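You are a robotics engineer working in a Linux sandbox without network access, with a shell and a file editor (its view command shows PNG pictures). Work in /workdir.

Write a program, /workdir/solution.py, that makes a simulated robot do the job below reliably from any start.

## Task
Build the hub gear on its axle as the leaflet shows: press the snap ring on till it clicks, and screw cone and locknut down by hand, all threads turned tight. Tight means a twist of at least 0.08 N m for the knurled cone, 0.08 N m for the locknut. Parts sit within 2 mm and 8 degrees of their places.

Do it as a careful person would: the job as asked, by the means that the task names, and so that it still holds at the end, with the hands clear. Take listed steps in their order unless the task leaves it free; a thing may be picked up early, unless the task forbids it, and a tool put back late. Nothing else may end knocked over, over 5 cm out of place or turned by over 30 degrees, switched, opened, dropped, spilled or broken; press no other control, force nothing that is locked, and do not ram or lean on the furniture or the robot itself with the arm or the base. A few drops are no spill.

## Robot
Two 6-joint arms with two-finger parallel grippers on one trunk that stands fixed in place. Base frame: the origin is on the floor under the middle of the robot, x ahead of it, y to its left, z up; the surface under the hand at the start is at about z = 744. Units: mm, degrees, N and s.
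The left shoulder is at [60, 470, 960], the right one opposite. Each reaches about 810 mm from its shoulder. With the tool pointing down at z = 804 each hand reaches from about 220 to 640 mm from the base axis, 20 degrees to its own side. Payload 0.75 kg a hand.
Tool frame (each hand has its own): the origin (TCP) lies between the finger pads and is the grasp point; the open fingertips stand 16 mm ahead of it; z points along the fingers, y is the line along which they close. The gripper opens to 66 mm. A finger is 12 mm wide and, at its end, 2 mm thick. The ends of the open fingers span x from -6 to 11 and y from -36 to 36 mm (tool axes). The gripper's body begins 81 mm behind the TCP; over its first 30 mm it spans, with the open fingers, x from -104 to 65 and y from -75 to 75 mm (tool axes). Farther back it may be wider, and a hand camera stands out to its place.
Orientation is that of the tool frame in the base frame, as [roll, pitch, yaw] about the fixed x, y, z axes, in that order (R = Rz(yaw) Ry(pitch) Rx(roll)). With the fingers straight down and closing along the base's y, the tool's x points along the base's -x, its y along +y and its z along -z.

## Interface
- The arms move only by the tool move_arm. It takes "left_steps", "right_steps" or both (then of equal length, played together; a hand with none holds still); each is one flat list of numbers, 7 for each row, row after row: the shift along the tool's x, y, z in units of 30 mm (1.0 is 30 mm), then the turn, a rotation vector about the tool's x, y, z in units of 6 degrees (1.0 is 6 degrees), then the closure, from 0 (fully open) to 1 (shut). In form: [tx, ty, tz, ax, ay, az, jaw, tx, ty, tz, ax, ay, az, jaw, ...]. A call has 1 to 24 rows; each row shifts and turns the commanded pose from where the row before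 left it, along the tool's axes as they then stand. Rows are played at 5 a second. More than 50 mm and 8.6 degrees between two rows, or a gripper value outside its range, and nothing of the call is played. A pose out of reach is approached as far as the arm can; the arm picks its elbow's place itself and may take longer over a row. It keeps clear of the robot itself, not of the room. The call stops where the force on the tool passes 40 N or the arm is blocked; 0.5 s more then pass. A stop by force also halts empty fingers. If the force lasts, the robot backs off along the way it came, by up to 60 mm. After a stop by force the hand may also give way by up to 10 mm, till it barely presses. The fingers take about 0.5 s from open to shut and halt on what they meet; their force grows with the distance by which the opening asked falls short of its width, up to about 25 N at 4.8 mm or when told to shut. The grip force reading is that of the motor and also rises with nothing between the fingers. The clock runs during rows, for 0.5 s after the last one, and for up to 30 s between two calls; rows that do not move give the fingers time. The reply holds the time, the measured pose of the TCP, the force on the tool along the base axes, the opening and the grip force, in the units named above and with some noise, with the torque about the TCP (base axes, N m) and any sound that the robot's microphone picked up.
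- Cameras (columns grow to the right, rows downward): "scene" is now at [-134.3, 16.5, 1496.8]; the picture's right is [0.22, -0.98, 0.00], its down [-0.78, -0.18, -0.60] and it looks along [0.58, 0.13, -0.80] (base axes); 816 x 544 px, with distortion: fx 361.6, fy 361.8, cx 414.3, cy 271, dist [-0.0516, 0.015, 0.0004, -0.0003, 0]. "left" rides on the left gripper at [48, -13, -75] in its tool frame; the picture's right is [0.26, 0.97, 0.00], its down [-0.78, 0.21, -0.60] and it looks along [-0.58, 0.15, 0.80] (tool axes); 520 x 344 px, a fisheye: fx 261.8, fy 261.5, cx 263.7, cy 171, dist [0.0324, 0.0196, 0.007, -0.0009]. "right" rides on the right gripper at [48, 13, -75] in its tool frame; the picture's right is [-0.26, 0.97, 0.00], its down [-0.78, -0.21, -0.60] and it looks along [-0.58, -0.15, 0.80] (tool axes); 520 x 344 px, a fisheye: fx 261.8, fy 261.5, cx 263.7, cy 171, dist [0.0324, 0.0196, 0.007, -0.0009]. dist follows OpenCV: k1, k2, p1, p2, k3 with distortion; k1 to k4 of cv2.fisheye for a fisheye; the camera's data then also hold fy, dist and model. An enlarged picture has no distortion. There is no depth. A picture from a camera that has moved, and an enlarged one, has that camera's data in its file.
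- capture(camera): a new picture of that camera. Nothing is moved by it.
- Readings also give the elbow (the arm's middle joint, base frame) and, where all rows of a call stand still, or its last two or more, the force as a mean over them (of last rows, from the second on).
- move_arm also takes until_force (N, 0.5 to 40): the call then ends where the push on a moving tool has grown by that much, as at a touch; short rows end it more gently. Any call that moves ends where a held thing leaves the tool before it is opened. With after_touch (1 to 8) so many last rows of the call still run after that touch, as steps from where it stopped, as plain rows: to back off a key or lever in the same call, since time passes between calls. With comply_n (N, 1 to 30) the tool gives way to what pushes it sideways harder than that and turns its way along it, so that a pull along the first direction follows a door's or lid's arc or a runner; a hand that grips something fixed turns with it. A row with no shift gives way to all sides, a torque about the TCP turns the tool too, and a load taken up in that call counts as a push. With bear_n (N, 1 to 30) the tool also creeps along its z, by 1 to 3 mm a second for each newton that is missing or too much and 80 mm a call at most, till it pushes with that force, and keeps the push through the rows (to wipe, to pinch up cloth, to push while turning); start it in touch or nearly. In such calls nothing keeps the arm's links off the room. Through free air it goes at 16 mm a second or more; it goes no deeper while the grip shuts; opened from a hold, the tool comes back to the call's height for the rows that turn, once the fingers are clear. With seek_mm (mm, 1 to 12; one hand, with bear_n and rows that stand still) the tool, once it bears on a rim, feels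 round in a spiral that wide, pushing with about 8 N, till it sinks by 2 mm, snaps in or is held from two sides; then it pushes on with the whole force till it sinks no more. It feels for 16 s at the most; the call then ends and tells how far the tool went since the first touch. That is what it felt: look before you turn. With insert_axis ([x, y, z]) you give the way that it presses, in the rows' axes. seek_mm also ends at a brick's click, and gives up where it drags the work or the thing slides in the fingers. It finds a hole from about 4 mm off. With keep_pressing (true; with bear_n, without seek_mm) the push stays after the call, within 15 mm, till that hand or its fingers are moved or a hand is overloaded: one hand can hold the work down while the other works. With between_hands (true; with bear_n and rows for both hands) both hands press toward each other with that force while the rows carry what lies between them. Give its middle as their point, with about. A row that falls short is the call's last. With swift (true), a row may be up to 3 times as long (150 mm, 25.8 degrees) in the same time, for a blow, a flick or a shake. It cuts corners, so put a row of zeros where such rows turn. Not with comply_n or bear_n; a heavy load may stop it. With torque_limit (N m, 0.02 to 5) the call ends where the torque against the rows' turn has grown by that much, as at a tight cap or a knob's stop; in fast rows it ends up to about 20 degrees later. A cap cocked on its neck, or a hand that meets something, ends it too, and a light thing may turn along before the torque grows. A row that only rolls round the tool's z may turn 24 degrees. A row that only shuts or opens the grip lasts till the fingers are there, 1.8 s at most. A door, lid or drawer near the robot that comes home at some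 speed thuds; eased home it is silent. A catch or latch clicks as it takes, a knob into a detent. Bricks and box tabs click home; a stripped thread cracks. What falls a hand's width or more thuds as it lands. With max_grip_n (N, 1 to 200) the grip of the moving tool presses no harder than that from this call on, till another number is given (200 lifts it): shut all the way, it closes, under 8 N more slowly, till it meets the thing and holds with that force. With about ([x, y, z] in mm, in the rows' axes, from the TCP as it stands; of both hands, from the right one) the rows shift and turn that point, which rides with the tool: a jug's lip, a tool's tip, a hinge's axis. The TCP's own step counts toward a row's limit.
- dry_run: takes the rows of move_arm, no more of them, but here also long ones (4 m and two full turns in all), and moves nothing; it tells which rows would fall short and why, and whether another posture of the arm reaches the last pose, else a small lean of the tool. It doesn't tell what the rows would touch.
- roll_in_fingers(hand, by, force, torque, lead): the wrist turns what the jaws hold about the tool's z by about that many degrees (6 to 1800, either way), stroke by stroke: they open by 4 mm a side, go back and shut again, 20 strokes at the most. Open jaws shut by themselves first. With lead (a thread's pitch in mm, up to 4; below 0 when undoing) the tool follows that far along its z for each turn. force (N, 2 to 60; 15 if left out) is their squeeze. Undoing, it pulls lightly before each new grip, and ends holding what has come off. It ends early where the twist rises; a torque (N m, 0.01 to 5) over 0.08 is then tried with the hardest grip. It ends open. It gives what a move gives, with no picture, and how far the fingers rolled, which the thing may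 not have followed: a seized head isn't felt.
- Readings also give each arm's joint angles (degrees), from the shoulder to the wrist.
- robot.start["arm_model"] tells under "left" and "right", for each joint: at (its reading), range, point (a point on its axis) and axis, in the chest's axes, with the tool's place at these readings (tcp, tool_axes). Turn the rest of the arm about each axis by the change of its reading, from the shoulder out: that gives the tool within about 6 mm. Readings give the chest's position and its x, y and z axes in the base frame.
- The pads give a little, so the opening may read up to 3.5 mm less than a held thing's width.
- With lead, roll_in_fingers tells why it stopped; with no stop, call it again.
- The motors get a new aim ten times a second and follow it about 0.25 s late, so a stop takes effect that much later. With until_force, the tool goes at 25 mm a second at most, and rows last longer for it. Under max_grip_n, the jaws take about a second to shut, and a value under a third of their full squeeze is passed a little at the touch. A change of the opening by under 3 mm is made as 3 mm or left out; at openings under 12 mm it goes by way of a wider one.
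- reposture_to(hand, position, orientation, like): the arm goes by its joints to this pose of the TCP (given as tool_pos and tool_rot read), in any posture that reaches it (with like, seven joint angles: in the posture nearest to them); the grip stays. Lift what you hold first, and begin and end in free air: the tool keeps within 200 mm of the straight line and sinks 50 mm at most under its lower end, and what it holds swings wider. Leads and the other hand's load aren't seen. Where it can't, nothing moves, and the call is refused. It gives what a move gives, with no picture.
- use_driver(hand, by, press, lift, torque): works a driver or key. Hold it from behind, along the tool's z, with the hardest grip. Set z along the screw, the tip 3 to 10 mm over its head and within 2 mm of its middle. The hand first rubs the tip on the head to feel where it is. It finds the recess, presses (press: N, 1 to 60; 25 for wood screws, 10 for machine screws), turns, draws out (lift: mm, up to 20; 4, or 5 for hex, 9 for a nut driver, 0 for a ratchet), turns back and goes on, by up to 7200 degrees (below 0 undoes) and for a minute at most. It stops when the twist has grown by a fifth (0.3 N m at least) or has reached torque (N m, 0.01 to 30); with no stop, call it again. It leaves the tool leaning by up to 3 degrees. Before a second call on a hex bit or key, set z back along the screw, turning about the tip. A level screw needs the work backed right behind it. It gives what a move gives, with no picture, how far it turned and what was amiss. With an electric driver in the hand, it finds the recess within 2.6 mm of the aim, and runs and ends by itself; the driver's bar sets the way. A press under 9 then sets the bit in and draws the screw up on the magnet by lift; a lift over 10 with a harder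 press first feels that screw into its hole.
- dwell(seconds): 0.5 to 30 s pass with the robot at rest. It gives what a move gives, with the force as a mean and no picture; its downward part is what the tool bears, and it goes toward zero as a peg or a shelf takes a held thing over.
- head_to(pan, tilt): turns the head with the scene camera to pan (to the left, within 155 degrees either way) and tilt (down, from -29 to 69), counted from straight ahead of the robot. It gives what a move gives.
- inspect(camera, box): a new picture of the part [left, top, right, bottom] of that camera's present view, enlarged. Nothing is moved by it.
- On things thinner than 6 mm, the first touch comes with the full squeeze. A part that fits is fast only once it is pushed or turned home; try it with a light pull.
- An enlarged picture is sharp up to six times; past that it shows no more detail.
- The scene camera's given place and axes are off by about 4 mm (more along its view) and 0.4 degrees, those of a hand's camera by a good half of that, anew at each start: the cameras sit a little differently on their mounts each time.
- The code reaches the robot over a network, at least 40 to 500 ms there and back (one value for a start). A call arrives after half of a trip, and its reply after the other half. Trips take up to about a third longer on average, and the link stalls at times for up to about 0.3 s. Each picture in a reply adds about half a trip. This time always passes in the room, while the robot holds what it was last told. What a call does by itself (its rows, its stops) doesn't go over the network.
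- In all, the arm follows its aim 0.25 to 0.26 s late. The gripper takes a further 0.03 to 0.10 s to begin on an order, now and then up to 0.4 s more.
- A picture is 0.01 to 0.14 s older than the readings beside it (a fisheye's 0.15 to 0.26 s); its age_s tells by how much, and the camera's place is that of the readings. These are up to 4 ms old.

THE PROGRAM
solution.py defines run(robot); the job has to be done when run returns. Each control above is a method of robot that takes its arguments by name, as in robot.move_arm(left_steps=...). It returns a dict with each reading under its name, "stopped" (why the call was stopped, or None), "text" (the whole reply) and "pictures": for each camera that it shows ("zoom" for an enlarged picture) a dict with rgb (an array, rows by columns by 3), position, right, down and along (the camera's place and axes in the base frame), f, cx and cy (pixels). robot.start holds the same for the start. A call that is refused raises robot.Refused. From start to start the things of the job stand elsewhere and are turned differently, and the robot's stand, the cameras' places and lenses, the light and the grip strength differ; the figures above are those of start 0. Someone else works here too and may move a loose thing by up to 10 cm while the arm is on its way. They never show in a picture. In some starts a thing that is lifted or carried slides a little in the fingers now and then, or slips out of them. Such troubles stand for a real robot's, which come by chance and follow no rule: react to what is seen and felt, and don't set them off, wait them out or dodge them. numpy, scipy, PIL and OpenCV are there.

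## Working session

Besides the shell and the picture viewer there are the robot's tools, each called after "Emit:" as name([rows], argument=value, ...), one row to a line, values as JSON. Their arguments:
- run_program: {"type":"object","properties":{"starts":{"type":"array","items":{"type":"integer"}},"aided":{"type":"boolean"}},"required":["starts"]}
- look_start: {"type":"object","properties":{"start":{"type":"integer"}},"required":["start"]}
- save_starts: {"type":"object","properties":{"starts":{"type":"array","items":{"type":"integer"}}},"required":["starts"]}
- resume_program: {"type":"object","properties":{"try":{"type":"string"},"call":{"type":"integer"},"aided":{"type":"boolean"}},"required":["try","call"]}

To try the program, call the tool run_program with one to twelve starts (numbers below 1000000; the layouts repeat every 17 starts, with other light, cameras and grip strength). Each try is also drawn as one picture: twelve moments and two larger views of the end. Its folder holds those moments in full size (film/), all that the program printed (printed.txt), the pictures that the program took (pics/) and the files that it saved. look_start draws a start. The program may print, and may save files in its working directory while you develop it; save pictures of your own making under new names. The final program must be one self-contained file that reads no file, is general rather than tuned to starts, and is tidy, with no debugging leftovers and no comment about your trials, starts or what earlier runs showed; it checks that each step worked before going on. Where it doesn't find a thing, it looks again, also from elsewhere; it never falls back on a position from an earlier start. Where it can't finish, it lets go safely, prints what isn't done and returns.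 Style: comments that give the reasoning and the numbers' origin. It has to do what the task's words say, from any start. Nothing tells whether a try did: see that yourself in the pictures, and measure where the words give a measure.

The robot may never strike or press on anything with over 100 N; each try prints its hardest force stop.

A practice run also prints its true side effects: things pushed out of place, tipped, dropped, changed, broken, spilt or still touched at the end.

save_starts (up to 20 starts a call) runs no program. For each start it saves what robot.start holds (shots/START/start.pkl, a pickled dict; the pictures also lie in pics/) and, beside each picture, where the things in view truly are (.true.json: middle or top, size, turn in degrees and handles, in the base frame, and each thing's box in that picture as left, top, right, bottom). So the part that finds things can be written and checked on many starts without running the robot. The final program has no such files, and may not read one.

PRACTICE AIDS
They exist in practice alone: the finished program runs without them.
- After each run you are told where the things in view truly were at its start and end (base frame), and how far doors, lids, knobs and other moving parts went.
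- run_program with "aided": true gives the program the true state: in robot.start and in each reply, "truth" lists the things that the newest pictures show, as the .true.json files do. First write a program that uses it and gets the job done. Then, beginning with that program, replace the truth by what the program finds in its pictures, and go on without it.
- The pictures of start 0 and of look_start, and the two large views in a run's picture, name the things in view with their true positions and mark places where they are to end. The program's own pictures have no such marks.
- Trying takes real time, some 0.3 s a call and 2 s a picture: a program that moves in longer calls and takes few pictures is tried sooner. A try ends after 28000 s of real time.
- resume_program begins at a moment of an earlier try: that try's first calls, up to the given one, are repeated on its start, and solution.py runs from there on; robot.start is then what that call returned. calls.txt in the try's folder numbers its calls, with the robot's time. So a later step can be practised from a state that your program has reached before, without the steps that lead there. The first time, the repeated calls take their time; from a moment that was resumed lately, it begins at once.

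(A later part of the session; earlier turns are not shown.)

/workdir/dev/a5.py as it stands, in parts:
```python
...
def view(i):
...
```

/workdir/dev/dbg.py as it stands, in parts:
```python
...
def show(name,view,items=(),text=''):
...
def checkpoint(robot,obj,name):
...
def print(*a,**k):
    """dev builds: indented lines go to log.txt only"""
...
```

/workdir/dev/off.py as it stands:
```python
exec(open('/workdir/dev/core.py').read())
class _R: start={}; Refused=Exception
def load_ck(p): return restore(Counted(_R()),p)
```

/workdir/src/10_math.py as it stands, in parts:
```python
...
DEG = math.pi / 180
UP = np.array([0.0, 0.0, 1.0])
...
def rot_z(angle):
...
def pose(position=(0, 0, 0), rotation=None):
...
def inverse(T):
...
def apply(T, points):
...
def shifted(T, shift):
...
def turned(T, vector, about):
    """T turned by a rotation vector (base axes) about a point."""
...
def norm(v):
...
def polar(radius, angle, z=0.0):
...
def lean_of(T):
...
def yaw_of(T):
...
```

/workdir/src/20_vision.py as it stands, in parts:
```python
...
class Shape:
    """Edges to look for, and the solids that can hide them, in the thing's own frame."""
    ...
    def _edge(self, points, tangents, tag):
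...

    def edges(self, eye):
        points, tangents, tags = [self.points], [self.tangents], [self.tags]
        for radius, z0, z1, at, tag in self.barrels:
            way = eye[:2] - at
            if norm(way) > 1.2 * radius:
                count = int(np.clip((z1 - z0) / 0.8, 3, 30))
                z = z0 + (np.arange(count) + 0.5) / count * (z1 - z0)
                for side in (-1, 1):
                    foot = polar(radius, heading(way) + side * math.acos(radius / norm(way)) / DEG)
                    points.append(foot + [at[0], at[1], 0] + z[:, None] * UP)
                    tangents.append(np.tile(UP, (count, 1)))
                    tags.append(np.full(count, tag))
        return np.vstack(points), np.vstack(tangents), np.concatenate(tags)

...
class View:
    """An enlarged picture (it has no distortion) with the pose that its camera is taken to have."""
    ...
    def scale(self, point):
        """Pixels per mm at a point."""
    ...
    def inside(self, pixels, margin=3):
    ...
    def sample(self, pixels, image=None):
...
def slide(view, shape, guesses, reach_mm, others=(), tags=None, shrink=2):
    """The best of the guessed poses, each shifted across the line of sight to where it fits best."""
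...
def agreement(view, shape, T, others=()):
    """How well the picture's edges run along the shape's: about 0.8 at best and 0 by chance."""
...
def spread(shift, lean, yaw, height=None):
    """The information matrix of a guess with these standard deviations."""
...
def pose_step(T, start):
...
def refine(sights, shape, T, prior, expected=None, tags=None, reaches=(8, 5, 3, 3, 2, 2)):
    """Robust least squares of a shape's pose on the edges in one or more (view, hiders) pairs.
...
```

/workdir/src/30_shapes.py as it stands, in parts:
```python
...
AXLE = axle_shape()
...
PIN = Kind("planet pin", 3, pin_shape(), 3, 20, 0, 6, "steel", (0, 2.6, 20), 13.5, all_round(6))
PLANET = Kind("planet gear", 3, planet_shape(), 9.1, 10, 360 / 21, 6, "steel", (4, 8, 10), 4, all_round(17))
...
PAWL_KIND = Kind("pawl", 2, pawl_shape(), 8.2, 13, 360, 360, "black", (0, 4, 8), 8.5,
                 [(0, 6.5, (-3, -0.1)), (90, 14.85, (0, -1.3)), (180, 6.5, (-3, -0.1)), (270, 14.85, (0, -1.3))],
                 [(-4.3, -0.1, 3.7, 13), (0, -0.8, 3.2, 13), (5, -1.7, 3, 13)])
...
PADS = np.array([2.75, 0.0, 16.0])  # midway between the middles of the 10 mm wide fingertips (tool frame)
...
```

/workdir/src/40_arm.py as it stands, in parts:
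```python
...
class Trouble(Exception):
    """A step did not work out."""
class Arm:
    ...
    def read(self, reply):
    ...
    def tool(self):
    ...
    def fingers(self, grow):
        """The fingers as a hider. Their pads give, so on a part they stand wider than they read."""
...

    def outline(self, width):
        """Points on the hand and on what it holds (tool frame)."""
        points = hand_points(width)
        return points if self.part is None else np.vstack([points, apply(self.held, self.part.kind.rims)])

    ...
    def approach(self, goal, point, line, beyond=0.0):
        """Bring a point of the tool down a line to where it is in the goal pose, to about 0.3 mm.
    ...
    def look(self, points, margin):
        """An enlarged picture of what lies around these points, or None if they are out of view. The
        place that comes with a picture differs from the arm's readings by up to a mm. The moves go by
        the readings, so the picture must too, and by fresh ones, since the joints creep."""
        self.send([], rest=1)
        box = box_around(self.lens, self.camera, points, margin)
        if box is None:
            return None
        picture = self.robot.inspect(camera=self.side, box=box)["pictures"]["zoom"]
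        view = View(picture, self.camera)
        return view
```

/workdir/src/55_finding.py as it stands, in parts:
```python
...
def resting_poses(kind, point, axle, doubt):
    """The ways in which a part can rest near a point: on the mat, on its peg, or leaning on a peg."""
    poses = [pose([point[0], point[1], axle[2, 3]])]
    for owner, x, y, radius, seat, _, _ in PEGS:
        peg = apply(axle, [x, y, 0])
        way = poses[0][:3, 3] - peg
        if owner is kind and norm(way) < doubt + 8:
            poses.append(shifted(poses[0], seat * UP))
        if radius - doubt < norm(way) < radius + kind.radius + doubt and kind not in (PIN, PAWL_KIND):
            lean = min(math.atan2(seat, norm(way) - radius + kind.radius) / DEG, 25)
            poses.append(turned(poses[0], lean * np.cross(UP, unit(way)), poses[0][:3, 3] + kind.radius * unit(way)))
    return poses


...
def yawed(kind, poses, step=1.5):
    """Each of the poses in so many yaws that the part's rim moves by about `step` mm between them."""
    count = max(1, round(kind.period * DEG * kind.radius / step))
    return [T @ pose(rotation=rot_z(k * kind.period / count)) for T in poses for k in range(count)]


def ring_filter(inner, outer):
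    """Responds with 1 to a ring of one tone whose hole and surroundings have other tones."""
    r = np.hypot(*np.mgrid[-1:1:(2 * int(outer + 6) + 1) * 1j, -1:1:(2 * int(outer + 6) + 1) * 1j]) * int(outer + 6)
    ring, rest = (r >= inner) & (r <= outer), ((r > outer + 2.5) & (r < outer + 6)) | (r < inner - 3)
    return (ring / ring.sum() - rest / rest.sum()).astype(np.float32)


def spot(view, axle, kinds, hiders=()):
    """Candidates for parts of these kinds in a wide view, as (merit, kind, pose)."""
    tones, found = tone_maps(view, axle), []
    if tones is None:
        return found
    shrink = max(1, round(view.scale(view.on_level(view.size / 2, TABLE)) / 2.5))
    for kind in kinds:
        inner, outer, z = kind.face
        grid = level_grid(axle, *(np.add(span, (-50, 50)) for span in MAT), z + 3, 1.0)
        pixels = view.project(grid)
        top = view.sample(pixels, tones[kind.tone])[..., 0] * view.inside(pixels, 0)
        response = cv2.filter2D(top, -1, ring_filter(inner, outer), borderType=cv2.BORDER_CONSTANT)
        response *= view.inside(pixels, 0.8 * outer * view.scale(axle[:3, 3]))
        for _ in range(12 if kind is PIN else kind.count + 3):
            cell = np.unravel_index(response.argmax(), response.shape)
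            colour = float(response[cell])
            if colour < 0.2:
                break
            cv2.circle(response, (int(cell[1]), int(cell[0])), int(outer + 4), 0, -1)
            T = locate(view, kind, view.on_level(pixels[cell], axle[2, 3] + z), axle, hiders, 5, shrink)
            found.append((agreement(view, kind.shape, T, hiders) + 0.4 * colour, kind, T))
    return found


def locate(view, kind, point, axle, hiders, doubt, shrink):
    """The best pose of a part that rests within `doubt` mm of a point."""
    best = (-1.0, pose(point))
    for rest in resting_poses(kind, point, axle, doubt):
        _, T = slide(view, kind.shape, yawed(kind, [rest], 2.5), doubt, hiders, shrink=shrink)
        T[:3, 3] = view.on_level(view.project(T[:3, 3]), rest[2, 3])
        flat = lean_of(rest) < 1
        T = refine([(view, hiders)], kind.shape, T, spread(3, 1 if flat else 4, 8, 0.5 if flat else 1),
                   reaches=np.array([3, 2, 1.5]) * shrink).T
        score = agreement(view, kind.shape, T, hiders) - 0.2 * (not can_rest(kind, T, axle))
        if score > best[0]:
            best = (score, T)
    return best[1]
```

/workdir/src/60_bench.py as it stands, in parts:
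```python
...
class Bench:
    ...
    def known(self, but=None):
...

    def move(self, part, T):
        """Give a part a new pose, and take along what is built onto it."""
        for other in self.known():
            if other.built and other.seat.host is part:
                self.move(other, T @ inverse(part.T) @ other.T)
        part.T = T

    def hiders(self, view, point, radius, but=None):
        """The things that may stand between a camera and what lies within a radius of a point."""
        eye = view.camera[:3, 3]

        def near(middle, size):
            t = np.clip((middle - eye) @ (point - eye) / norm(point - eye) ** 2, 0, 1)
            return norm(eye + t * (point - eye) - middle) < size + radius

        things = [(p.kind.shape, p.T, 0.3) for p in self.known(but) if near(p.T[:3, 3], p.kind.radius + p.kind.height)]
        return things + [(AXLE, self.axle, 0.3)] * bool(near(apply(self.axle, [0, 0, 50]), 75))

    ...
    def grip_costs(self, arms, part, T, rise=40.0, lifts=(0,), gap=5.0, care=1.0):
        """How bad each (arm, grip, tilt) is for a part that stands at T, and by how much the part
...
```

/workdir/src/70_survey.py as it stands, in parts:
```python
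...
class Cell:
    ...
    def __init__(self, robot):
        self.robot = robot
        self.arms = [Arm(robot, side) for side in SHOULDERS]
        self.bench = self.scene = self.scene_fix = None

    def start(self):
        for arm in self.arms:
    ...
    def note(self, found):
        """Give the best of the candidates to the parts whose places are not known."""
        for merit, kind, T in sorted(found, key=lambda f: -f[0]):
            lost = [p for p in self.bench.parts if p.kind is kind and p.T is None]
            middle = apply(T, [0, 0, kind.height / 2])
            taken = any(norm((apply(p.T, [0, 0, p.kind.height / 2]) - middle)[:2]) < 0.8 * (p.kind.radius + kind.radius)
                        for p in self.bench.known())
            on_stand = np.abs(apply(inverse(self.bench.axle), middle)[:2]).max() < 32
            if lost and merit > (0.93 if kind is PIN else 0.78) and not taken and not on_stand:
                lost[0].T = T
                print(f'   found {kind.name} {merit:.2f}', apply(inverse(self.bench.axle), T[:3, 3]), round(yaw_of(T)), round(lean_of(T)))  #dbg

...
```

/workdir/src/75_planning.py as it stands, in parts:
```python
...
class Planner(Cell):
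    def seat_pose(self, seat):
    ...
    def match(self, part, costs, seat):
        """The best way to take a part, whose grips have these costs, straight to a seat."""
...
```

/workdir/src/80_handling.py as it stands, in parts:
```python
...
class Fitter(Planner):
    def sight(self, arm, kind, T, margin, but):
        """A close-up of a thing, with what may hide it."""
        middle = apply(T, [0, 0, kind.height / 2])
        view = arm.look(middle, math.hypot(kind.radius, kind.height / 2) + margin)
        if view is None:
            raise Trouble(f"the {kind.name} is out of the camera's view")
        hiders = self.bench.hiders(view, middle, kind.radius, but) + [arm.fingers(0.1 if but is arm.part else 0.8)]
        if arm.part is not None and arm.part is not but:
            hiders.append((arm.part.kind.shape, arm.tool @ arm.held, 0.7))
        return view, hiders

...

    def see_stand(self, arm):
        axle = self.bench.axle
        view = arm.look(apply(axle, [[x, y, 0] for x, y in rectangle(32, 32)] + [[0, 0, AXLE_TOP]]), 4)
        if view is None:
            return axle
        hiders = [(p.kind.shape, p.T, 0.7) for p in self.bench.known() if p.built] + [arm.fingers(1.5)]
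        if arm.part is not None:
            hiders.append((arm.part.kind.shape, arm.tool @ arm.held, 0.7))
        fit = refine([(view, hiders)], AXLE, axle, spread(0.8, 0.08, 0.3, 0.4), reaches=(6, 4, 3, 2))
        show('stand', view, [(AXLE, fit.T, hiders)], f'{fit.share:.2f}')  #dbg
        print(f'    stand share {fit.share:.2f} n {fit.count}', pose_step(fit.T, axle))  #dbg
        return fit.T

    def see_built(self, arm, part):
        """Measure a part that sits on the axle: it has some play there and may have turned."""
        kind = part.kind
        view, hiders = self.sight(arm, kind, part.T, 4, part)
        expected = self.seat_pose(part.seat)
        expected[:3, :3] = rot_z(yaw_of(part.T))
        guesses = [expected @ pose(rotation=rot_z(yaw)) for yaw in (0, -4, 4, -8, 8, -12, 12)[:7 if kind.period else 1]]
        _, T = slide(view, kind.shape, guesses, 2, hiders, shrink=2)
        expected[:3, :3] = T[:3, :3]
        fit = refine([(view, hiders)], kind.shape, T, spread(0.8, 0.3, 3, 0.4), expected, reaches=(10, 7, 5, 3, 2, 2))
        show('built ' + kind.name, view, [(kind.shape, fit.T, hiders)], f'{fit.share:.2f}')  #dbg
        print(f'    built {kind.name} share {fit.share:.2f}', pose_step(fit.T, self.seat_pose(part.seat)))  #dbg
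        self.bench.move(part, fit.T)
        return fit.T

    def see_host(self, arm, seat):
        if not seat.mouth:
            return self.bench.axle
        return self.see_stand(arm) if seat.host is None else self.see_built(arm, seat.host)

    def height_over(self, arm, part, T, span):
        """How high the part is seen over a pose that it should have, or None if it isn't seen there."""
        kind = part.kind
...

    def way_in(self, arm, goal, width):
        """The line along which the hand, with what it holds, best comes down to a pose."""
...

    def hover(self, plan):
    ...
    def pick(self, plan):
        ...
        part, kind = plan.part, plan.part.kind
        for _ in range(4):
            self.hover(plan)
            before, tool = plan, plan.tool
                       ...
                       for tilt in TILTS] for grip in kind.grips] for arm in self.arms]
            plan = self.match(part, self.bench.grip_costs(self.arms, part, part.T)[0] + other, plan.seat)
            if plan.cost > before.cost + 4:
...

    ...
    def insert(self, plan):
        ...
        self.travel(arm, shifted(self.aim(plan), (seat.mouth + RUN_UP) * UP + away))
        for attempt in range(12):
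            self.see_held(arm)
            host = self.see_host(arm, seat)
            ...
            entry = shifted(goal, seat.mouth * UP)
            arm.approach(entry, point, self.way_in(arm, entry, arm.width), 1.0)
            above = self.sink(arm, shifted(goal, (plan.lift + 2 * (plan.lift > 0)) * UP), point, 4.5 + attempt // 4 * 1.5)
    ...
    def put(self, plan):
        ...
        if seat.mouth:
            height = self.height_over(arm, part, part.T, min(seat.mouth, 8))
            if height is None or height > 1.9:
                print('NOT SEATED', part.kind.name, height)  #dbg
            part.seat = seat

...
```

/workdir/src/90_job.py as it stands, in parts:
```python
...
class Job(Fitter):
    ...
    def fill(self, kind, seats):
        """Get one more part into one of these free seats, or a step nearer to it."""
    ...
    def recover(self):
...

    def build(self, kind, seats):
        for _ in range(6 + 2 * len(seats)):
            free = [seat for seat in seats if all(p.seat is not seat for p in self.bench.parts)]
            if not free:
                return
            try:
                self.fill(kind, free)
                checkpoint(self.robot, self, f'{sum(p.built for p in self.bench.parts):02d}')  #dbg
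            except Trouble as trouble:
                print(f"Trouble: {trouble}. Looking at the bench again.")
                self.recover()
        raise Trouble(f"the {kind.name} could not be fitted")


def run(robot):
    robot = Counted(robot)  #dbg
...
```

```bash
cd /workdir && python3 - <<'EOF'
p='src/55_finding.py'; s=open(p).read()
s=s.replace('''        if owner is kind and norm(way) < doubt + 8:
            poses.append(shifted(poses[0], seat * UP))
''','''        if owner is kind and norm(way) < doubt + 8 + 1.5 * seat:
            poses.append(pose(peg + seat * UP))
''')
s=s.replace('''    count = max(1, round(kind.period * DEG * kind.radius / step))
''','''    count = max(4, round(kind.period * DEG * kind.radius / step)) if kind.period else 1
''')
s=s.replace('''        top = view.sample(pixels, tones[kind.tone])[..., 0] * view.inside(pixels, 0)
''','''        # A glint can wash out a part's own tone; it is then at least unlike the mat.
        top = view.sample(pixels, np.maximum(tones[kind.tone], 0.4 * (1 - tones["mat"])))[..., 0] * view.inside(pixels, 0)
''')
s=s.replace('''        _, T = slide(view, kind.shape, yawed(kind, [rest], 2.5), doubt, hiders, shrink=shrink)
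''','''        _, T = slide(view, kind.shape, yawed(kind, [rest], 2.5), doubt, hiders, shrink=shrink)
        if kind.period:
            finer = [T @ pose(rotation=rot_z(k * 0.6 / kind.radius / DEG)) for k in (0, -1, 1, -2, 2)]
            _, T = slide(view, kind.shape, finer, 1.5, hiders, shrink=shrink)
''')
open(p,'w').write(s)
EOF
time python3 dev/f1.py hand
```

```text
head ball cage 18 low 0.87@19L 0.95@25L 0.98@22 1.02@25 dz 1.6 | false
head et carrier 9 low 1.19@18 1.20@20 1.21@22 1.21@19 dz 0.3 | false 0.64@25(108, 50)l ring 0.62@23(88, 64)l ring 0.62@18(98, 46)l ring
head planet pin 27 low 0.91@17 1.02@20 1.02@18 1.03@22 dz 0.0 | false 0.97@25(-71, 18)t gear 0.91@23(-93, 9)t gear 0.91@20(-158, 69)t gear
head lanet gear 27 low 0.73@19L 0.78@20L 0.83@22L 0.84@25 dz 0.4 | false 0.49@24(-75, -96) 0.49@22(80, -61) 0.48@18(-97, -72)
head gear ring 9 low 1.11@17 1.11@21 1.11@18 1.12@20 dz 0.4 | false 0.53@23(82, 63)l ring 0.52@25(102, 50)l ring 0.51@24(111, 47)l ring
head pawl 18 low 0.00@21 1.04@17 1.06@23 1.08@20 dz 0.5 | false 0.80@23(-58, -56) 0.70@23(-16, 88) 0.69@23(-14, 89)
head nze clutch 9 low 0.98@18 0.99@22L 1.00@17L 1.02@25L dz 1.9 | false 0.55@25(-119, -32) 0.54@18(-39, -51) 0.54@21(-84, -3)
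head ball ring 9 low 1.00@20 1.02@24 1.03@22 1.04@19 dz 0.2 | false 0.53@25(-24, 118)arrier 0.53@21(-24, 117)arrier 0.53@20(-24, 118)arrier
head ket driver 9 low 1.03@20 1.03@22 1.06@17 1.06@24 dz 0.2 | false 0.56@19(-131, 160)l cage 0.46@22(189, 27) 0.46@23(88, 56)l ring
head dust ring 9 low 1.14@18 1.17@20 1.18@17 1.18@22 dz 0.4 | false 0.51@17(-23, 116)arrier 0.46@20(-12, 119)arrier 0.46@23(-21, 114)arrier
head g sprocket 6 low 1.14@20 1.16@24 1.16@25 1.16@19 dz 0.3 | false 0.42@21(79, 20)l ring 0.39@25(115, 49)l ring 0.39@21(79, 20)l ring
head snap ring 5 low 1.22@21 1.23@20 1.24@22 1.24@19 dz 0.1 | false 0.45@24(114, -68)rocket 0.45@19(112, -72)rocket 0.44@20(113, -72)rocket
hand ball cage 18 low 1.00@25L 1.01@19L 1.02@21 1.03@25 dz 1.7 | false 0.44@25(-96, 63)clutch 0.28@17(-97, -160) 0.28@18(-96, -160)
hand et carrier 9 low 1.18@25 1.22@18 1.22@21 1.23@20 dz 3.5 | false 0.78@19(71, 186)r ring 0.75@24(174, 205) 0.66@17(97, 9)l ring
hand planet pin 27 low 0.75@19 0.84@17 0.85@25 0.91@20 dz 0.0 | false 1.14@24(-13, -147)driver 1.03@23(-86, 10)t gear 1.02@23(-86, 10)t gear
hand lanet gear 27 low 0.87@21 0.87@18 0.88@18 0.89@21 dz 2.6 | false 0.86@24(135, -73) 0.71@25(135, -68) 0.56@18(-93, -71)
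hand gear ring 9 low 0.98@21 1.01@23 1.01@17 1.02@19 dz 1.2 | false 0.54@19(71, 182)r ring 0.51@22(104, 71)l ring 0.50@18(94, 47)l ring
hand pawl 18 low 0.86@21 0.93@17 0.94@18 0.97@21 dz 0.6 | false 0.83@20(44, 58)pawl 0.65@22(-94, -31) 0.65@20(93, 138)
hand nze clutch 9 low 0.94@18 1.01@21 1.01@19 1.01@23 dz 1.2 | false 0.67@25(-115, -32) 0.67@25(-118, -34) 0.66@17(-97, -43)
hand ball ring 9 low 1.00@19 1.02@20 1.03@17 1.04@21 dz 0.8 | false 0.54@17(102, -74) 0.53@24(-23, -160)driver 0.53@19(-23, 116)arrier
hand ket driver 9 low 1.02@17 1.11@18 1.12@24 1.13@25 dz 1.0 | false 0.62@21(80, 26)l ring 0.60@18(-15, -135)driver 0.57@17(102, 6)l ring
hand dust ring 9 low 0.97@21 1.04@17 1.05@18 1.12@24 dz 0.6 | false 0.67@21(-24, 118)arrier 0.60@23(-95, -160) 0.60@18(-93, -163)
hand g sprocket 6 low 1.17@24 1.18@19 1.18@22 1.18@20 dz 1.2 | false 0.38@21(60, -165)t ring 0.37@24(-98, -163)p ring 0.37@21(79, 22)l ring
hand snap ring 5 low 1.19@21 1.22@22 1.23@19 1.23@24 dz 0.4 | false
time 3.0718243983938556
real	3m18.081s
user	5m39.487s
sys	0m0.781s
```

```bash
cd /workdir && python3 - <<'EOF'
def sub(p,*pairs):
    s=open(p).read()
    for a,b in pairs:
        assert s.count(a)==1,(p,a,s.count(a))
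        s=s.replace(a,b)
    open(p,'w').write(s)
def between(p,a,b):
    s=open(p).read(); return s[s.index(a):s.index(b)]
open('/workdir/dev/ed.py','w').write('''def sub(p,*pairs):
    p='/workdir/src/'+p; s=open(p).read()
    for a,b in pairs:
        assert s.count(a)==1,(p,a,s.count(a))
        s=s.replace(a,b)
    open(p,'w').write(s)
def swap(p,a,b,new):
    """replace from a up to (not including) b"""
    p='/workdir/src/'+p; s=open(p).read(); i=s.index(a); j=s.index(b,i+1) if b else len(s)
    open(p,'w').write(s[:i]+new+s[j:])
''')
EOF
python3 - <<'EOF'
exec(open('/workdir/dev/ed.py').read())
sub('20_vision.py',('''    def edges(self, eye):
''','''    def add(self, other, T):
        """Take in another shape that stands upright at T, but for its tagged edges."""
        plain, z = other.tags == 0, T[2, 3]
        self._edge(apply(T, other.points[plain]), other.tangents[plain] @ T[:3, :3].T, 0)
        self.barrels += [(r, z0 + z, z1 + z, apply(T, [*at, 0])[:2], 0) for r, z0, z1, at, tag in other.barrels if not tag]
        self.tubes += [(r0, r1, z0 + z, z1 + z, apply(T, [*at, 0])[:2]) for r0, r1, z0, z1, at in other.tubes]
        self.blocks += [planes @ inverse(T) for planes in other.blocks]
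        return self

    def edges(self, eye):
'''))
sub('55_finding.py',('''def ring_filter(''','''def twists(kind, T, span, step=0.6):
    """T in yaws up to a span to either side, the part's rim moving by `step` mm between them."""
    angle = step / kind.radius / DEG
    count = round(min(span, kind.period / 2) / angle)
    return [T @ pose(rotation=rot_z(k * angle)) for k in sorted(range(-count, count + 1), key=abs)]


def lock_on(view, shape, guesses, reach, hiders, prior, expected):
    """The pose of a shape in a close-up and how well it agrees: first coarsely, then finely."""
    _, T = slide(view, shape, guesses, reach, hiders, shrink=max(2, round(view.scale(expected[:3, 3]) / 4)))
    T = refine([(view, hiders)], shape, T, prior, pose(expected[:3, 3], T[:3, :3]), reaches=(8, 6, 4, 3, 2, 2)).T
    return T, agreement(view, shape, T, hiders)


def ring_filter('''),
('''        if kind.period:
            finer = [T @ pose(rotation=rot_z(k * 0.6 / kind.radius / DEG)) for k in (0, -1, 1, -2, 2)]
            _, T = slide(view, kind.shape, finer, 1.5, hiders, shrink=shrink)
''','''        _, T = slide(view, kind.shape, twists(kind, T, 1.3 / kind.radius / DEG), 1.5, hiders, shrink=shrink)
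'''))
sub('60_bench.py',('''    def move(self, part, T):
        """Give a part a new pose, and take along what is built onto it."""
        for other in self.known():
            if other.built and other.seat.host is part:
                self.move(other, T @ inverse(part.T) @ other.T)
        part.T = T
''','''    def family(self, part):
        """A part with all that is built onto it."""
        return [part] + [p for other in self.known() if other.built and other.seat.host is part for p in self.family(other)]

    def move(self, part, T):
        change = T @ inverse(part.T)
        for member in self.family(part):
            member.T = change @ member.T
'''),('''def hiders(self, view, point, radius, but=None):''','''def hiders(self, view, point, radius, but=()):'''),
('''for p in self.known(but) if near(p.T[:3, 3], p.kind.radius + p.kind.height)]''','''for p in self.known()
                  if p not in but and near(p.T[:3, 3], p.kind.radius + p.kind.height)]'''))
swap('80_handling.py','    def sight(self','    def see_stand(self','''    def sight(self, arm, part, T, margin):
        """A close-up of a part at T, with what may hide it."""
        kind = part.kind
        middle = apply(T, [0, 0, kind.height / 2])
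        view = arm.look(middle, math.hypot(kind.radius, kind.height / 2) + margin)
        if view is None:
            raise Trouble(f"the {kind.name} is out of the camera's view")
        hiders = self.bench.hiders(view, middle, kind.radius, self.bench.family(part))
        return view, hiders + ([arm.fingers(0.1)] if part is arm.part else arm.hiders(0.8))

    def see_loose(self, arm, part):
        kind = part.kind
        view, hiders = self.sight(arm, part, part.T, 14)
        T = locate(view, kind, part.T[:3, 3], self.bench.axle, hiders, 8, 3)
        T = refine([(view, hiders)], kind.shape, T, spread(3, 3, 6, 0.7 + lean_of(T) / 10), reaches=(6, 4, 3, 2)).T
        score = agreement(view, kind.shape, T, hiders)
        show('far ' + kind.name, view, [(kind.shape, T, hiders)], f'{score:.2f}')  #dbg
        print(f'    loose {kind.name} score {score:.2f} lean {lean_of(T):.0f}', pose_step(T, part.T)[:3], T[:3, 3])  #dbg
        if score < 0.42:
            self.refuted.append((kind, part.T[:3, 3]))
            raise Trouble(f"the {kind.name} is not where it was")
        part.T = T

    def see_held(self, arm):
        """Measure how the part lies in the fingers; it may have slid."""
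        kind, expected = arm.part.kind, arm.tool @ arm.held
        view, hiders = self.sight(arm, arm.part, expected, 6)
        prior = spread(1.0, 1.2, 4, 0.6)
        T = refine([(view, hiders)], kind.shape, expected, prior, reaches=(12, 8, 5, 3, 2, 2)).T
        score = agreement(view, kind.shape, T, hiders)
        if score < 0.7:
            guesses = [turned(guess, angle * arm.tool[:3, 1], apply(arm.tool, PADS))
                       for guess in twists(kind, expected, 9) for angle in (0, -4, 4, -8, 8)]
            other, merit = lock_on(view, kind.shape, guesses, 6, hiders, spread(2, 2, 4), expected)
            T, score = (other, merit) if merit > score + 0.08 else (T, score)
        show('held ' + kind.name, view, [(kind.shape, T, hiders)], f'{score:.2f}')  #dbg
        print(f'    held {kind.name} score {score:.2f} w {arm.width}', pose_step(inverse(arm.tool) @ T, arm.held))  #dbg
        if score < 0.3:
            raise Trouble(f"the {kind.name} does not lie in the hand as it should")
        arm.held = inverse(arm.tool) @ T

''')
swap('80_handling.py','''        hiders = [(p.kind.shape, p.T, 0.7) for p in self.bench.known() if p.built]''','''        fit = refine([(view, hiders)], AXLE''','''        hiders = [(p.kind.shape, p.T, 0.7) for p in self.bench.known() if p.built] + arm.hiders(1.5)
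''')
swap('80_handling.py','    def see_built(self','    def see_host(self','''    def see_built(self, arm, part):
        """Measure a part that sits on the axle, with all that it bears: it has some play there and
        may have turned. A far turn is believed only if it fits clearly better."""
        kind, shape = part.kind, Shape()
        for member in self.bench.family(part):
            shape.add(member.kind.shape, inverse(part.T) @ member.T)
        view, hiders = self.sight(arm, part, part.T, 4)
        expected = pose(self.seat_pose(part.seat)[:3, 3], rot_z(yaw_of(part.T)))
        (T, score), (other, merit) = (lock_on(view, shape, twists(kind, expected, span, step), 2, hiders,
                                              spread(0.8, 0.3, 3, 0.4), expected) for span, step in ((8, 1), (90, 1.3)))
        T, score = (other, merit) if merit > score + 0.04 else (T, score)
        show('built ' + kind.name, view, [(shape, T, hiders)], f'{score:.2f}')  #dbg
        print(f'    built {kind.name} score {score:.2f}', pose_step(T, self.seat_pose(part.seat)))  #dbg
        self.bench.move(part, T)
        return T

''')
swap('80_handling.py','    def height_over(self','    def way_in(self','''    def see_seated(self, arm, part, T, span):
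        """Whether a part is seen in a pose that it should have; it may hang up to a span higher."""
        kind = part.kind
        view, hiders = self.sight(arm, part, shifted(T, span / 2 * UP), 3 + span / 2)
        guesses = [shifted(guess, height * UP) for guess in twists(kind, T, 9) for height in np.arange(0, span + 1, 2)]
        seen, score = lock_on(view, kind.shape, guesses, 2.5, hiders, spread(0.4, 2, 4, 2), T)
        miss = pose_step(seen, T)
        show('check ' + kind.name, view, [(kind.shape, seen, hiders)], f'{score:.2f}')  #dbg
        print(f'    check {kind.name} score {score:.2f}', miss)  #dbg
        good = score > 0.35 and norm(miss[:2]) < 1.9 and abs(miss[2]) < 1.9 and lean_of(seen) < 5
        part.T = pose(T[:3, 3], rot_z(yaw_of(seen))) if score > 0.35 else T
        return good

''')
sub('80_handling.py',('''            height = self.height_over(arm, part, part.T, min(seat.mouth, 8))
            if height is None or height > 1.9:
                print('NOT SEATED', part.kind.name, height)  #dbg
''','''            if not self.see_seated(arm, part, part.T, min(seat.mouth, 8)):
                print('NOT SEATED', part.kind.name)  #dbg
'''),('''        for _ in range(4):
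            self.hover(plan)''','''        for firmness in (1, 2, 4, 8):
            self.hover(plan)'''),
('''            plan = self.match(part, self.bench.grip_costs(self.arms, part, part.T)[0] + other, plan.seat)''',
'''            plan = self.match(part, self.bench.grip_costs(self.arms, part, part.T)[0] + firmness * np.array(other), plan.seat)'''),
('''        for attempt in range(12):
''','''        # If two tries at the place as it is seen miss, the next ones go round it.
        for attempt, aside in enumerate([0 * UP] * 2 + [polar(r, 144 * k + 40 * r) for r in (0.8, 1.5) for k in range(5)]):
'''),
('''            arm.approach(entry, point, self.way_in(arm, entry, arm.width), 1.0)''','''            arm.approach(shifted(entry, aside), point, self.way_in(arm, entry, arm.width), 1.0)'''),
)
sub('40_arm.py',('''    def outline(self, width):''','''    def hiders(self, grow):
        return [self.fingers(grow)] + ([] if self.part is None else [(self.part.kind.shape, self.tool @ self.held, 0.7)])

    def outline(self, width):'''),
('''        view = View(picture, self.camera)
        return view
''','''        return View(picture, self.camera)
'''))
sub('70_survey.py',('''        self.bench = self.scene = self.scene_fix = None
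''','''        self.bench = self.scene = self.scene_fix = None
        self.refuted = []  # (kind, place) where a close look found no such part
'''),
('''        """Give the best of the candidates to the parts whose places are not known."""
        for merit, kind, T in sorted(found, key=lambda f: -f[0]):''','''        """Give the best of the candidates to the parts whose places are not known. Pins and pawls come
        last, since a corner of a larger part can look like one."""
        for merit, kind, T in sorted(found, key=lambda f: (f[1] in (PIN, PAWL_KIND), -f[0])):'''),
('''            if lost and merit > (0.93 if kind is PIN else 0.78) and not taken and not on_stand:''',
'''            doubt = 0.15 * sum(k is kind and norm(place - T[:3, 3]) < 8 for k, place in self.refuted)
            if lost and merit - doubt > {PIN: 0.88, PLANET: 0.68}.get(kind, 0.82) and not taken and not on_stand:'''))
swap('90_job.py','    def build(self','def run(','''    def build(self, kind, seats):
        troubles = 0
        while free := [seat for seat in seats if all(p.seat is not seat for p in self.bench.parts)]:
            try:
                self.fill(kind, free)
                checkpoint(self.robot, self, f'{sum(p.built for p in self.bench.parts):02d}')  #dbg
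            except Trouble as trouble:
                print(f"Trouble: {trouble}. Looking at the bench again.")
                troubles += 1
                if troubles > 3:
                    raise Trouble(f"the {kind.name} could not be fitted")
                self.recover()


''')
EOF
python3 dev/build.py
```

```text
1912 lines
```

Emit:
run_program(starts=[26,27,28,29])

```text
start 26: the program ran to its end; ended at 1078 s after 821 calls; force stops 0; side effects: none; picture: runs/035_start26/film.png
truly, at the start (base frame, mm): ball cage middle [385.0, 38.0, 753.0], turned -90.0 degrees; ball cage middle [385.0, -25.0, 753.0], turned -90.0 degrees; planet carrier middle [460.0, -12.0, 753.0], turned -90.0 degrees; planet pin middle [413.0, -161.0, 754.0], turned 153.0 degrees; planet gear middle [333.0, -64.0, 749.0], turned -104.0 degrees; planet pin middle [438.0, -180.0, 754.0], turned -46.0 degrees; planet gear middle [333.0, -152.0, 751.0], turned -98.0 degrees; planet pin middle [446.0, 41.0, 754.0], turned 59.0 degrees; planet gear middle [322.0, -198.0, 753.0], turned -90.0 degrees; gear ring middle [545.0, -27.0, 755.0], turned 96.0 degrees; pawl middle [332.0, -282.0, 750.0], turned -100.0 degrees; pawl middle [524.0, -210.0, 750.0], turned 126.0 degrees; bronze clutch middle [385.0, -88.0, 754.0], turned -90.0 degrees; ball ring middle [580.0, -109.0, 753.0], turned -1.0 degrees; sprocket driver middle [447.0, -250.0, 756.0], turned -93.0 degrees; dust ring middle [542.0, -295.0, 753.0], turned -90.0 degrees
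truly, at the end (base frame, mm): ball cage middle [482.0, -130.0, 825.0], turned -97.0 degrees; ball cage middle [482.0, -130.0, 776.0], turned -134.0 degrees; planet carrier middle [482.0, -130.0, 784.0], turned -106.0 degrees; planet pin middle [498.0, -134.0, 792.0], turned -31.0 degrees; planet gear middle [478.0, -114.0, 794.0], turned -103.0 degrees; planet pin middle [470.0, -141.0, 792.0], turned -107.0 degrees; planet gear middle [470.0, -141.0, 794.0], turned 145.0 degrees; planet gear middle [494.0, -118.0, 794.0], turned 62.0 degrees; gear ring middle [483.0, -130.0, 800.0], turned 89.0 degrees; pawl middle [500.0, -130.0, 812.0], turned -91.0 degrees; bronze clutch middle [482.0, -130.0, 812.0], turned -90.0 degrees; ball ring middle [482.0, -130.0, 815.0], turned 5.0 degrees; sprocket driver middle [482.0, -130.0, 831.0], turned 148.0 degrees; dust ring middle [482.0, -130.0, 833.0], turned 10.0 degrees; three-lug sprocket middle [482.0, -131.0, 836.0], turned -93.0 degrees; snap ring middle [385.0, -290.0, 755.0], turned -90.0 degrees
Trouble: the fingers did not get hold of the gear ring. Looking at the bench again.

start 27: the program crashed; ended at 1146 s after 735 calls; force stops 1, the hardest at 51 N; side effects: gear ring is still touched; picture: runs/035_start27/film.png
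truly, at the start (base frame, mm): ball cage middle [335.0, 38.0, 753.0], turned -90.0 degrees; ball cage middle [335.0, -25.0, 753.0], turned -90.0 degrees; planet carrier middle [410.0, -12.0, 753.0], turned -90.0 degrees; planet pin middle [371.0, -58.0, 754.0], turned -55.0 degrees; planet gear middle [272.0, -98.0, 753.0], turned -90.0 degrees; planet pin middle [423.0, -80.0, 754.0], turned 102.0 degrees; planet gear middle [300.0, -154.0, 749.0], turned -69.0 degrees; planet gear middle [284.0, -262.0, 749.0], turned -96.0 degrees; gear ring middle [491.0, 28.0, 755.0], turned -98.0 degrees; pawl middle [481.0, -231.0, 750.0], turned 83.0 degrees; pawl middle [353.0, -179.0, 750.0], turned -128.0 degrees; bronze clutch middle [367.0, -94.0, 750.0], turned -94.0 degrees; ball ring middle [520.0, -96.0, 753.0], turned 23.0 degrees; sprocket driver middle [414.0, -209.0, 755.0], turned -80.0 degrees; dust ring middle [492.0, -295.0, 753.0], turned -90.0 degrees; three-lug sprocket middle [538.0, -200.0, 755.0], turned -90.0 degrees
truly, at the end (base frame, mm): ball cage middle [335.0, 38.0, 753.0], turned -90.0 degrees; ball cage middle [432.0, -130.0, 776.0], turned -23.0 degrees; planet carrier middle [432.0, -130.0, 784.0], turned -95.0 degrees; planet pin middle [425.0, -115.0, 792.0], turned -124.0 degrees; planet gear middle [449.0, -132.0, 794.0], turned -105.0 degrees; planet pin middle [449.0, -131.0, 792.0], turned 8.0 degrees; planet gear middle [409.0, -136.0, 794.0], turned 92.0 degrees; planet pin middle [422.0, -143.0, 792.0], turned 96.0 degrees; planet gear middle [425.0, -115.0, 794.0], turned -56.0 degrees; gear ring middle [295.0, -252.0, 800.0], turned -5.0 degrees; pawl middle [481.0, -231.0, 750.0], turned 83.0 degrees; pawl middle [353.0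, -179.0, 750.0], turned -128.0 degrees; bronze clutch middle [367.0, -94.0, 750.0], turned -94.0 degrees; ball ring middle [520.0, -96.0, 753.0], turned 23.0 degrees; sprocket driver middle [414.0, -209.0, 755.0], turned -80.0 degrees; dust ring middle [492.0, -295.0, 753.0], turned -90.0 degrees
Trouble: the gear ring does not go into its place. Looking at the bench again.
Traceback (most recent call last):
  File "solution.py", line 1830, in build
    self.fill(kind, free)
    ~~~~~~~~~^^^^^^^^^^^^
  File "solution.py", line 1805, in fill
    self.put(self.pick(self.choose(parts, seats)))
    ~~~~~~~~^^^^^^^^^^^^^^^^^^^^^^^^^^^^^^^^^^^^^^
  File "solution.py", line 1707, in put
    T = self.insert(plan)
  File "solution.py", line 1696, in insert
    raise Trouble(f"the {plan.part.kind.name} does not go into its place")
<run_path>.Trouble: the gear ring does not go into its place

During handling of the above exception, another exception occurred:

Traceback (most recent call last):
  File "solution.py", line 1846, in run
    job.build(kind, seats)
    ~~~~~~~~~^^^^^^^^^^^^^
  File "solution.py", line 1837, in build
    self.recover()
    ~~~~~~~~~~~~^^
  File "solution.py", line 1820, in recover
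    self.lay_down(arm)
    ~~~~~~~~~~~~~^^^^^
  File "solution.py", line 1815, in lay_down
    self.put(plan)
    ~~~~~~~~^^^^^^
  File "solution.py", line 1707, in put
    T = self.insert(plan)
  File "solution.py", line 1689, in insert
    arm.approach(shifted(entry, aside), point, self.way_in(arm, entry, arm.width), 1.0)
    ~~~~~~~~~~~~^^^^^^^^^^^^^^^^^^^^^^^^^^^^^^^^^^^^^^^^^^^^^^^^^^^^^^^^^^^^^^^^^^^^^^^
  File "solution.py", line 862, in approach
    self.shift((max(lower, 0) - height) * line + min(lower, 0) * UP - step)
    ~~~~~~~~~~^^^^^^^^^^^^^^^^^^^^^^^^^^^^^^^^^^^^^^^^^^^^^^^^^^^^^^^^^^^^^
  File "solution.py", line 827, in shift
    self.send([shifted(self.aim, way)])
    ~~~~~~~~~^^^^^^^^^^^^^^^^^^^^^^^^^^
  File "solution.py", line 781, in send
    raise Trouble(f"the {self.side} arm was stopped: {self.reply['stopped']}")
<run_path>.Trouble: the right arm was stopped: stopped in row 1 (right hand): the force on the tool passed its limit at 51 N (the readings are from after the stop); the commanded pose is now the measured one

start 28: the program crashed; ended at 1156 s after 891 calls; force stops 0; side effects: planet is still touched; picture: runs/035_start28/film.png
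truly, at the start (base frame, mm): ball cage middle [385.0, 88.0, 753.0], turned -90.0 degrees; ball cage middle [385.0, 25.0, 753.0], turned -90.0 degrees; planet carrier middle [460.0, 38.0, 753.0], turned -90.0 degrees; planet pin middle [332.0, -2.0, 754.0], turned 99.0 degrees; planet gear middle [347.0, -53.0, 749.0], turned -71.0 degrees; planet gear middle [347.0, -189.0, 749.0], turned -92.0 degrees; planet gear middle [322.0, -148.0, 753.0], turned -90.0 degrees; gear ring middle [536.0, 63.0, 755.0], turned -176.0 degrees; pawl middle [525.0, -143.0, 750.0], turned -105.0 degrees; pawl middle [429.0, -247.0, 750.0], turned 96.0 degrees; bronze clutch middle [413.0, -58.0, 750.0], turned -96.0 degrees; ball ring middle [575.0, -63.0, 753.0], turned -80.0 degrees; sprocket driver middle [474.0, -210.0, 755.0], turned -84.0 degrees; dust ring middle [542.0, -245.0, 753.0], turned -90.0 degrees; three-lug sprocket middle [588.0, -150.0, 755.0], turned -90.0 degrees; snap ring middle [385.0, -240.0, 755.0], turned -90.0 degrees
truly, at the end (base frame, mm): ball cage middle [385.0, 88.0, 753.0], turned -90.0 degrees; ball cage middle [482.0, -80.0, 776.0], turned -93.0 degrees; planet carrier middle [482.0, -80.0, 784.0], turned 156.0 degrees; planet pin middle [499.0, -78.0, 792.0], turned -72.0 degrees; planet gear middle [475.0, -95.0, 794.0], turned -34.0 degrees; planet pin middle [472.0, -66.0, 792.0], turned -169.0 degrees; planet gear middle [477.0, -96.0, 833.0], turned -23.0 degrees; planet pin middle [475.0, -95.0, 792.0], turned -12.0 degrees; planet gear middle [499.0, -78.0, 794.0], turned 64.0 degrees; gear ring middle [536.0, 63.0, 755.0], turned -176.0 degrees; pawl middle [525.0, -143.0, 750.0], turned -105.0 degrees; pawl middle [429.0,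 -247.0, 750.0], turned 96.0 degrees; bronze clutch middle [413.0, -58.0, 750.0], turned -96.0 degrees; ball ring middle [575.0, -63.0, 753.0], turned -80.0 degrees; sprocket driver middle [474.0, -210.0, 755.0], turned -84.0 degrees; dust ring middle [542.0, -245.0, 753.0], turned -90.0 degrees
Trouble: the planet gear does not go into its place. Looking at the bench again.
Trouble: the planet gear does not go into its place. Looking at the bench again.
Trouble: the planet gear is not where it was. Looking at the bench again.
Trouble: the planet gear does not go into its place. Looking at the bench again.
Traceback (most recent call last):
  File "solution.py", line 1830, in build
    self.fill(kind, free)
    ~~~~~~~~~^^^^^^^^^^^^
  File "solution.py", line 1805, in fill
    self.put(self.pick(self.choose(parts, seats)))
    ~~~~~~~~^^^^^^^^^^^^^^^^^^^^^^^^^^^^^^^^^^^^^^
  File "solution.py", line 1707, in put
    T = self.insert(plan)
  File "solution.py", line 1696, in insert
    raise Trouble(f"the {plan.part.kind.name} does not go into its place")
<run_path>.Trouble: the planet gear does not go into its place

During handling of the above exception, another exception occurred:

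Traceback (most recent call last):
  File "solution.py", line 1846, in run
    job.build(kind, seats)
    ~~~~~~~~~^^^^^^^^^^^^^
  File "solution.py", line 1836, in build
    raise Trouble(f"the {kind.name} could not be fitted")
<run_path>.Trouble: the planet gear could not be fitted

start 29: the program ran to its end; ended at 1030 s after 792 calls; force stops 0; side effects: none; picture: runs/035_start29/film.png
truly, at the start (base frame, mm): ball cage middle [385.0, 38.0, 753.0], turned -90.0 degrees; ball cage middle [385.0, -25.0, 753.0], turned -90.0 degrees; planet carrier middle [460.0, -12.0, 753.0], turned -90.0 degrees; planet pin middle [430.0, -221.0, 754.0], turned 88.0 degrees; planet gear middle [331.0, -115.0, 749.0], turned -95.0 degrees; planet pin middle [347.0, -13.0, 754.0], turned -49.0 degrees; planet gear middle [326.0, -164.0, 749.0], turned -86.0 degrees; planet gear middle [341.0, -237.0, 749.0], turned -82.0 degrees; gear ring middle [573.0, -20.0, 755.0], turned 115.0 degrees; pawl middle [420.0, -151.0, 750.0], turned -57.0 degrees; pawl middle [415.0, -186.0, 750.0], turned 104.0 degrees; bronze clutch middle [385.0, -88.0, 754.0], turned -90.0 degrees; ball ring middle [573.0, -103.0, 753.0], turned 88.0 degrees; sprocket driver middle [461.0, -273.0, 755.0], turned -76.0 degrees; dust ring middle [542.0, -295.0, 753.0], turned -90.0 degrees; three-lug sprocket middle [588.0, -200.0, 755.0], turned -90.0 degrees
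truly, at the end (base frame, mm): ball cage middle [482.0, -130.0, 825.0], turned -84.0 degrees; ball cage middle [482.0, -130.0, 776.0], turned -89.0 degrees; planet carrier middle [482.0, -130.0, 784.0], turned -90.0 degrees; planet pin middle [474.0, -144.0, 792.0], turned 15.0 degrees; planet gear middle [474.0, -116.0, 794.0], turned -96.0 degrees; planet gear middle [499.0, -130.0, 794.0], turned -9.0 degrees; planet gear middle [474.0, -144.0, 794.0], turned 76.0 degrees; gear ring middle [481.0, -130.0, 800.0], turned 90.0 degrees; pawl middle [578.0, -152.0, 746.0], turned 47.0 degrees; pawl middle [464.0, -130.0, 812.0], turned 90.0 degrees; bronze clutch middle [482.0, -130.0, 812.0], turned -180.0 degrees; ball ring middle [482.0, -130.0, 815.0], turned 42.0 degrees; sprocket driver middle [482.0, -130.0, 831.0], turned 30.0 degrees; dust ring middle [482.0, -131.0, 833.0], turned 6.0 degrees; three-lug sprocket middle [482.0, -131.0, 836.0], turned -90.0 degrees; snap ring middle [385.0, -290.0, 755.0], turned -90.0 degrees
Trouble: the ball ring is not where it was. Looking at the bench again.
```

```bash
cd /workdir; python3 dev/sumry.py 035 v
```

```text
035_start26 cage:r1(.86,-0.5) carrier:r1(.88,-0.8) pin:r1(.78,1.3) pin:r1(.84,1.1) pin:r1(.73,1.3) planetgear:r1(.83,1.5) planetgear:r1(.84,1.4) planetgear:r1(.73,0.5) <NOT SEATED planet gear> gearring:r0 <the fingers did not get hold of the gear ring> gearring:r2(.79,-0.5) pawl:r1(.73,0.6) pawl:r1(.80,0.4) clutch:r1(.68,-0.8) ballring:r1(.73,0.1) cage:r3(.84,0.8) driver:r1(.75,0.4) dustring:r2(.86,-0.6) sprocket:r7(.92,1.8)
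035_start27 cage:r1(.82,-0.9) carrier:r1(.92,-1.6) pin:r1(.82,0.8) pin:r2(.76,1.0) pin:r1(.70,1.0) planetgear:r1(.84,0.9) <NOT SEATED planet gear> planetgear:r2(.81,1.3) planetgear:r4(.82,0.9) gearring:r12 <the gear ring does not go into its place>
035_start28 cage:r1(.82,-0.5) carrier:r1(.91,-0.7) pin:r2(.78,0.9) pin:r1(.82,0.9) <turn planet carrier right by -119 tilt 8 cost 1.2> pin:r1(.79,0.7) planetgear:r2(.89,1.4) planetgear:r1(.72,1.1) planetgear:r13 <the planet gear does not go into its place> planetgear:r13 <the planet gear does not go into its place> <the planet gear is not where it was> planetgear:r12 <the planet gear does not go into its place>
035_start29 cage:r1(.83,-0.2) carrier:r1(.92,-1.9) pin:r2(.81,1.8) pin:r1(.86,1.3) pin:r2(.82,1.2) planetgear:r1(.84,1.2) planetgear:r1(.84,1.2) planetgear:r1(.72,0.8) gearring:r1(.80,-0.4) <NOT SEATED gear ring> pawl:r2(.83,0.5) pawl:r1(.25,0.2) <NOT SEATED pawl> clutch:r1(.68,-0.6) <the ball ring is not where it was> ballring:r5(.71,0.5) cage:r1(.86,0.6) driver:r2(.71,0.0) dustring:r1(.88,-0.6) sprocket:r1(.85,2.0) <NOT SEATED three-lug sprocket>
```

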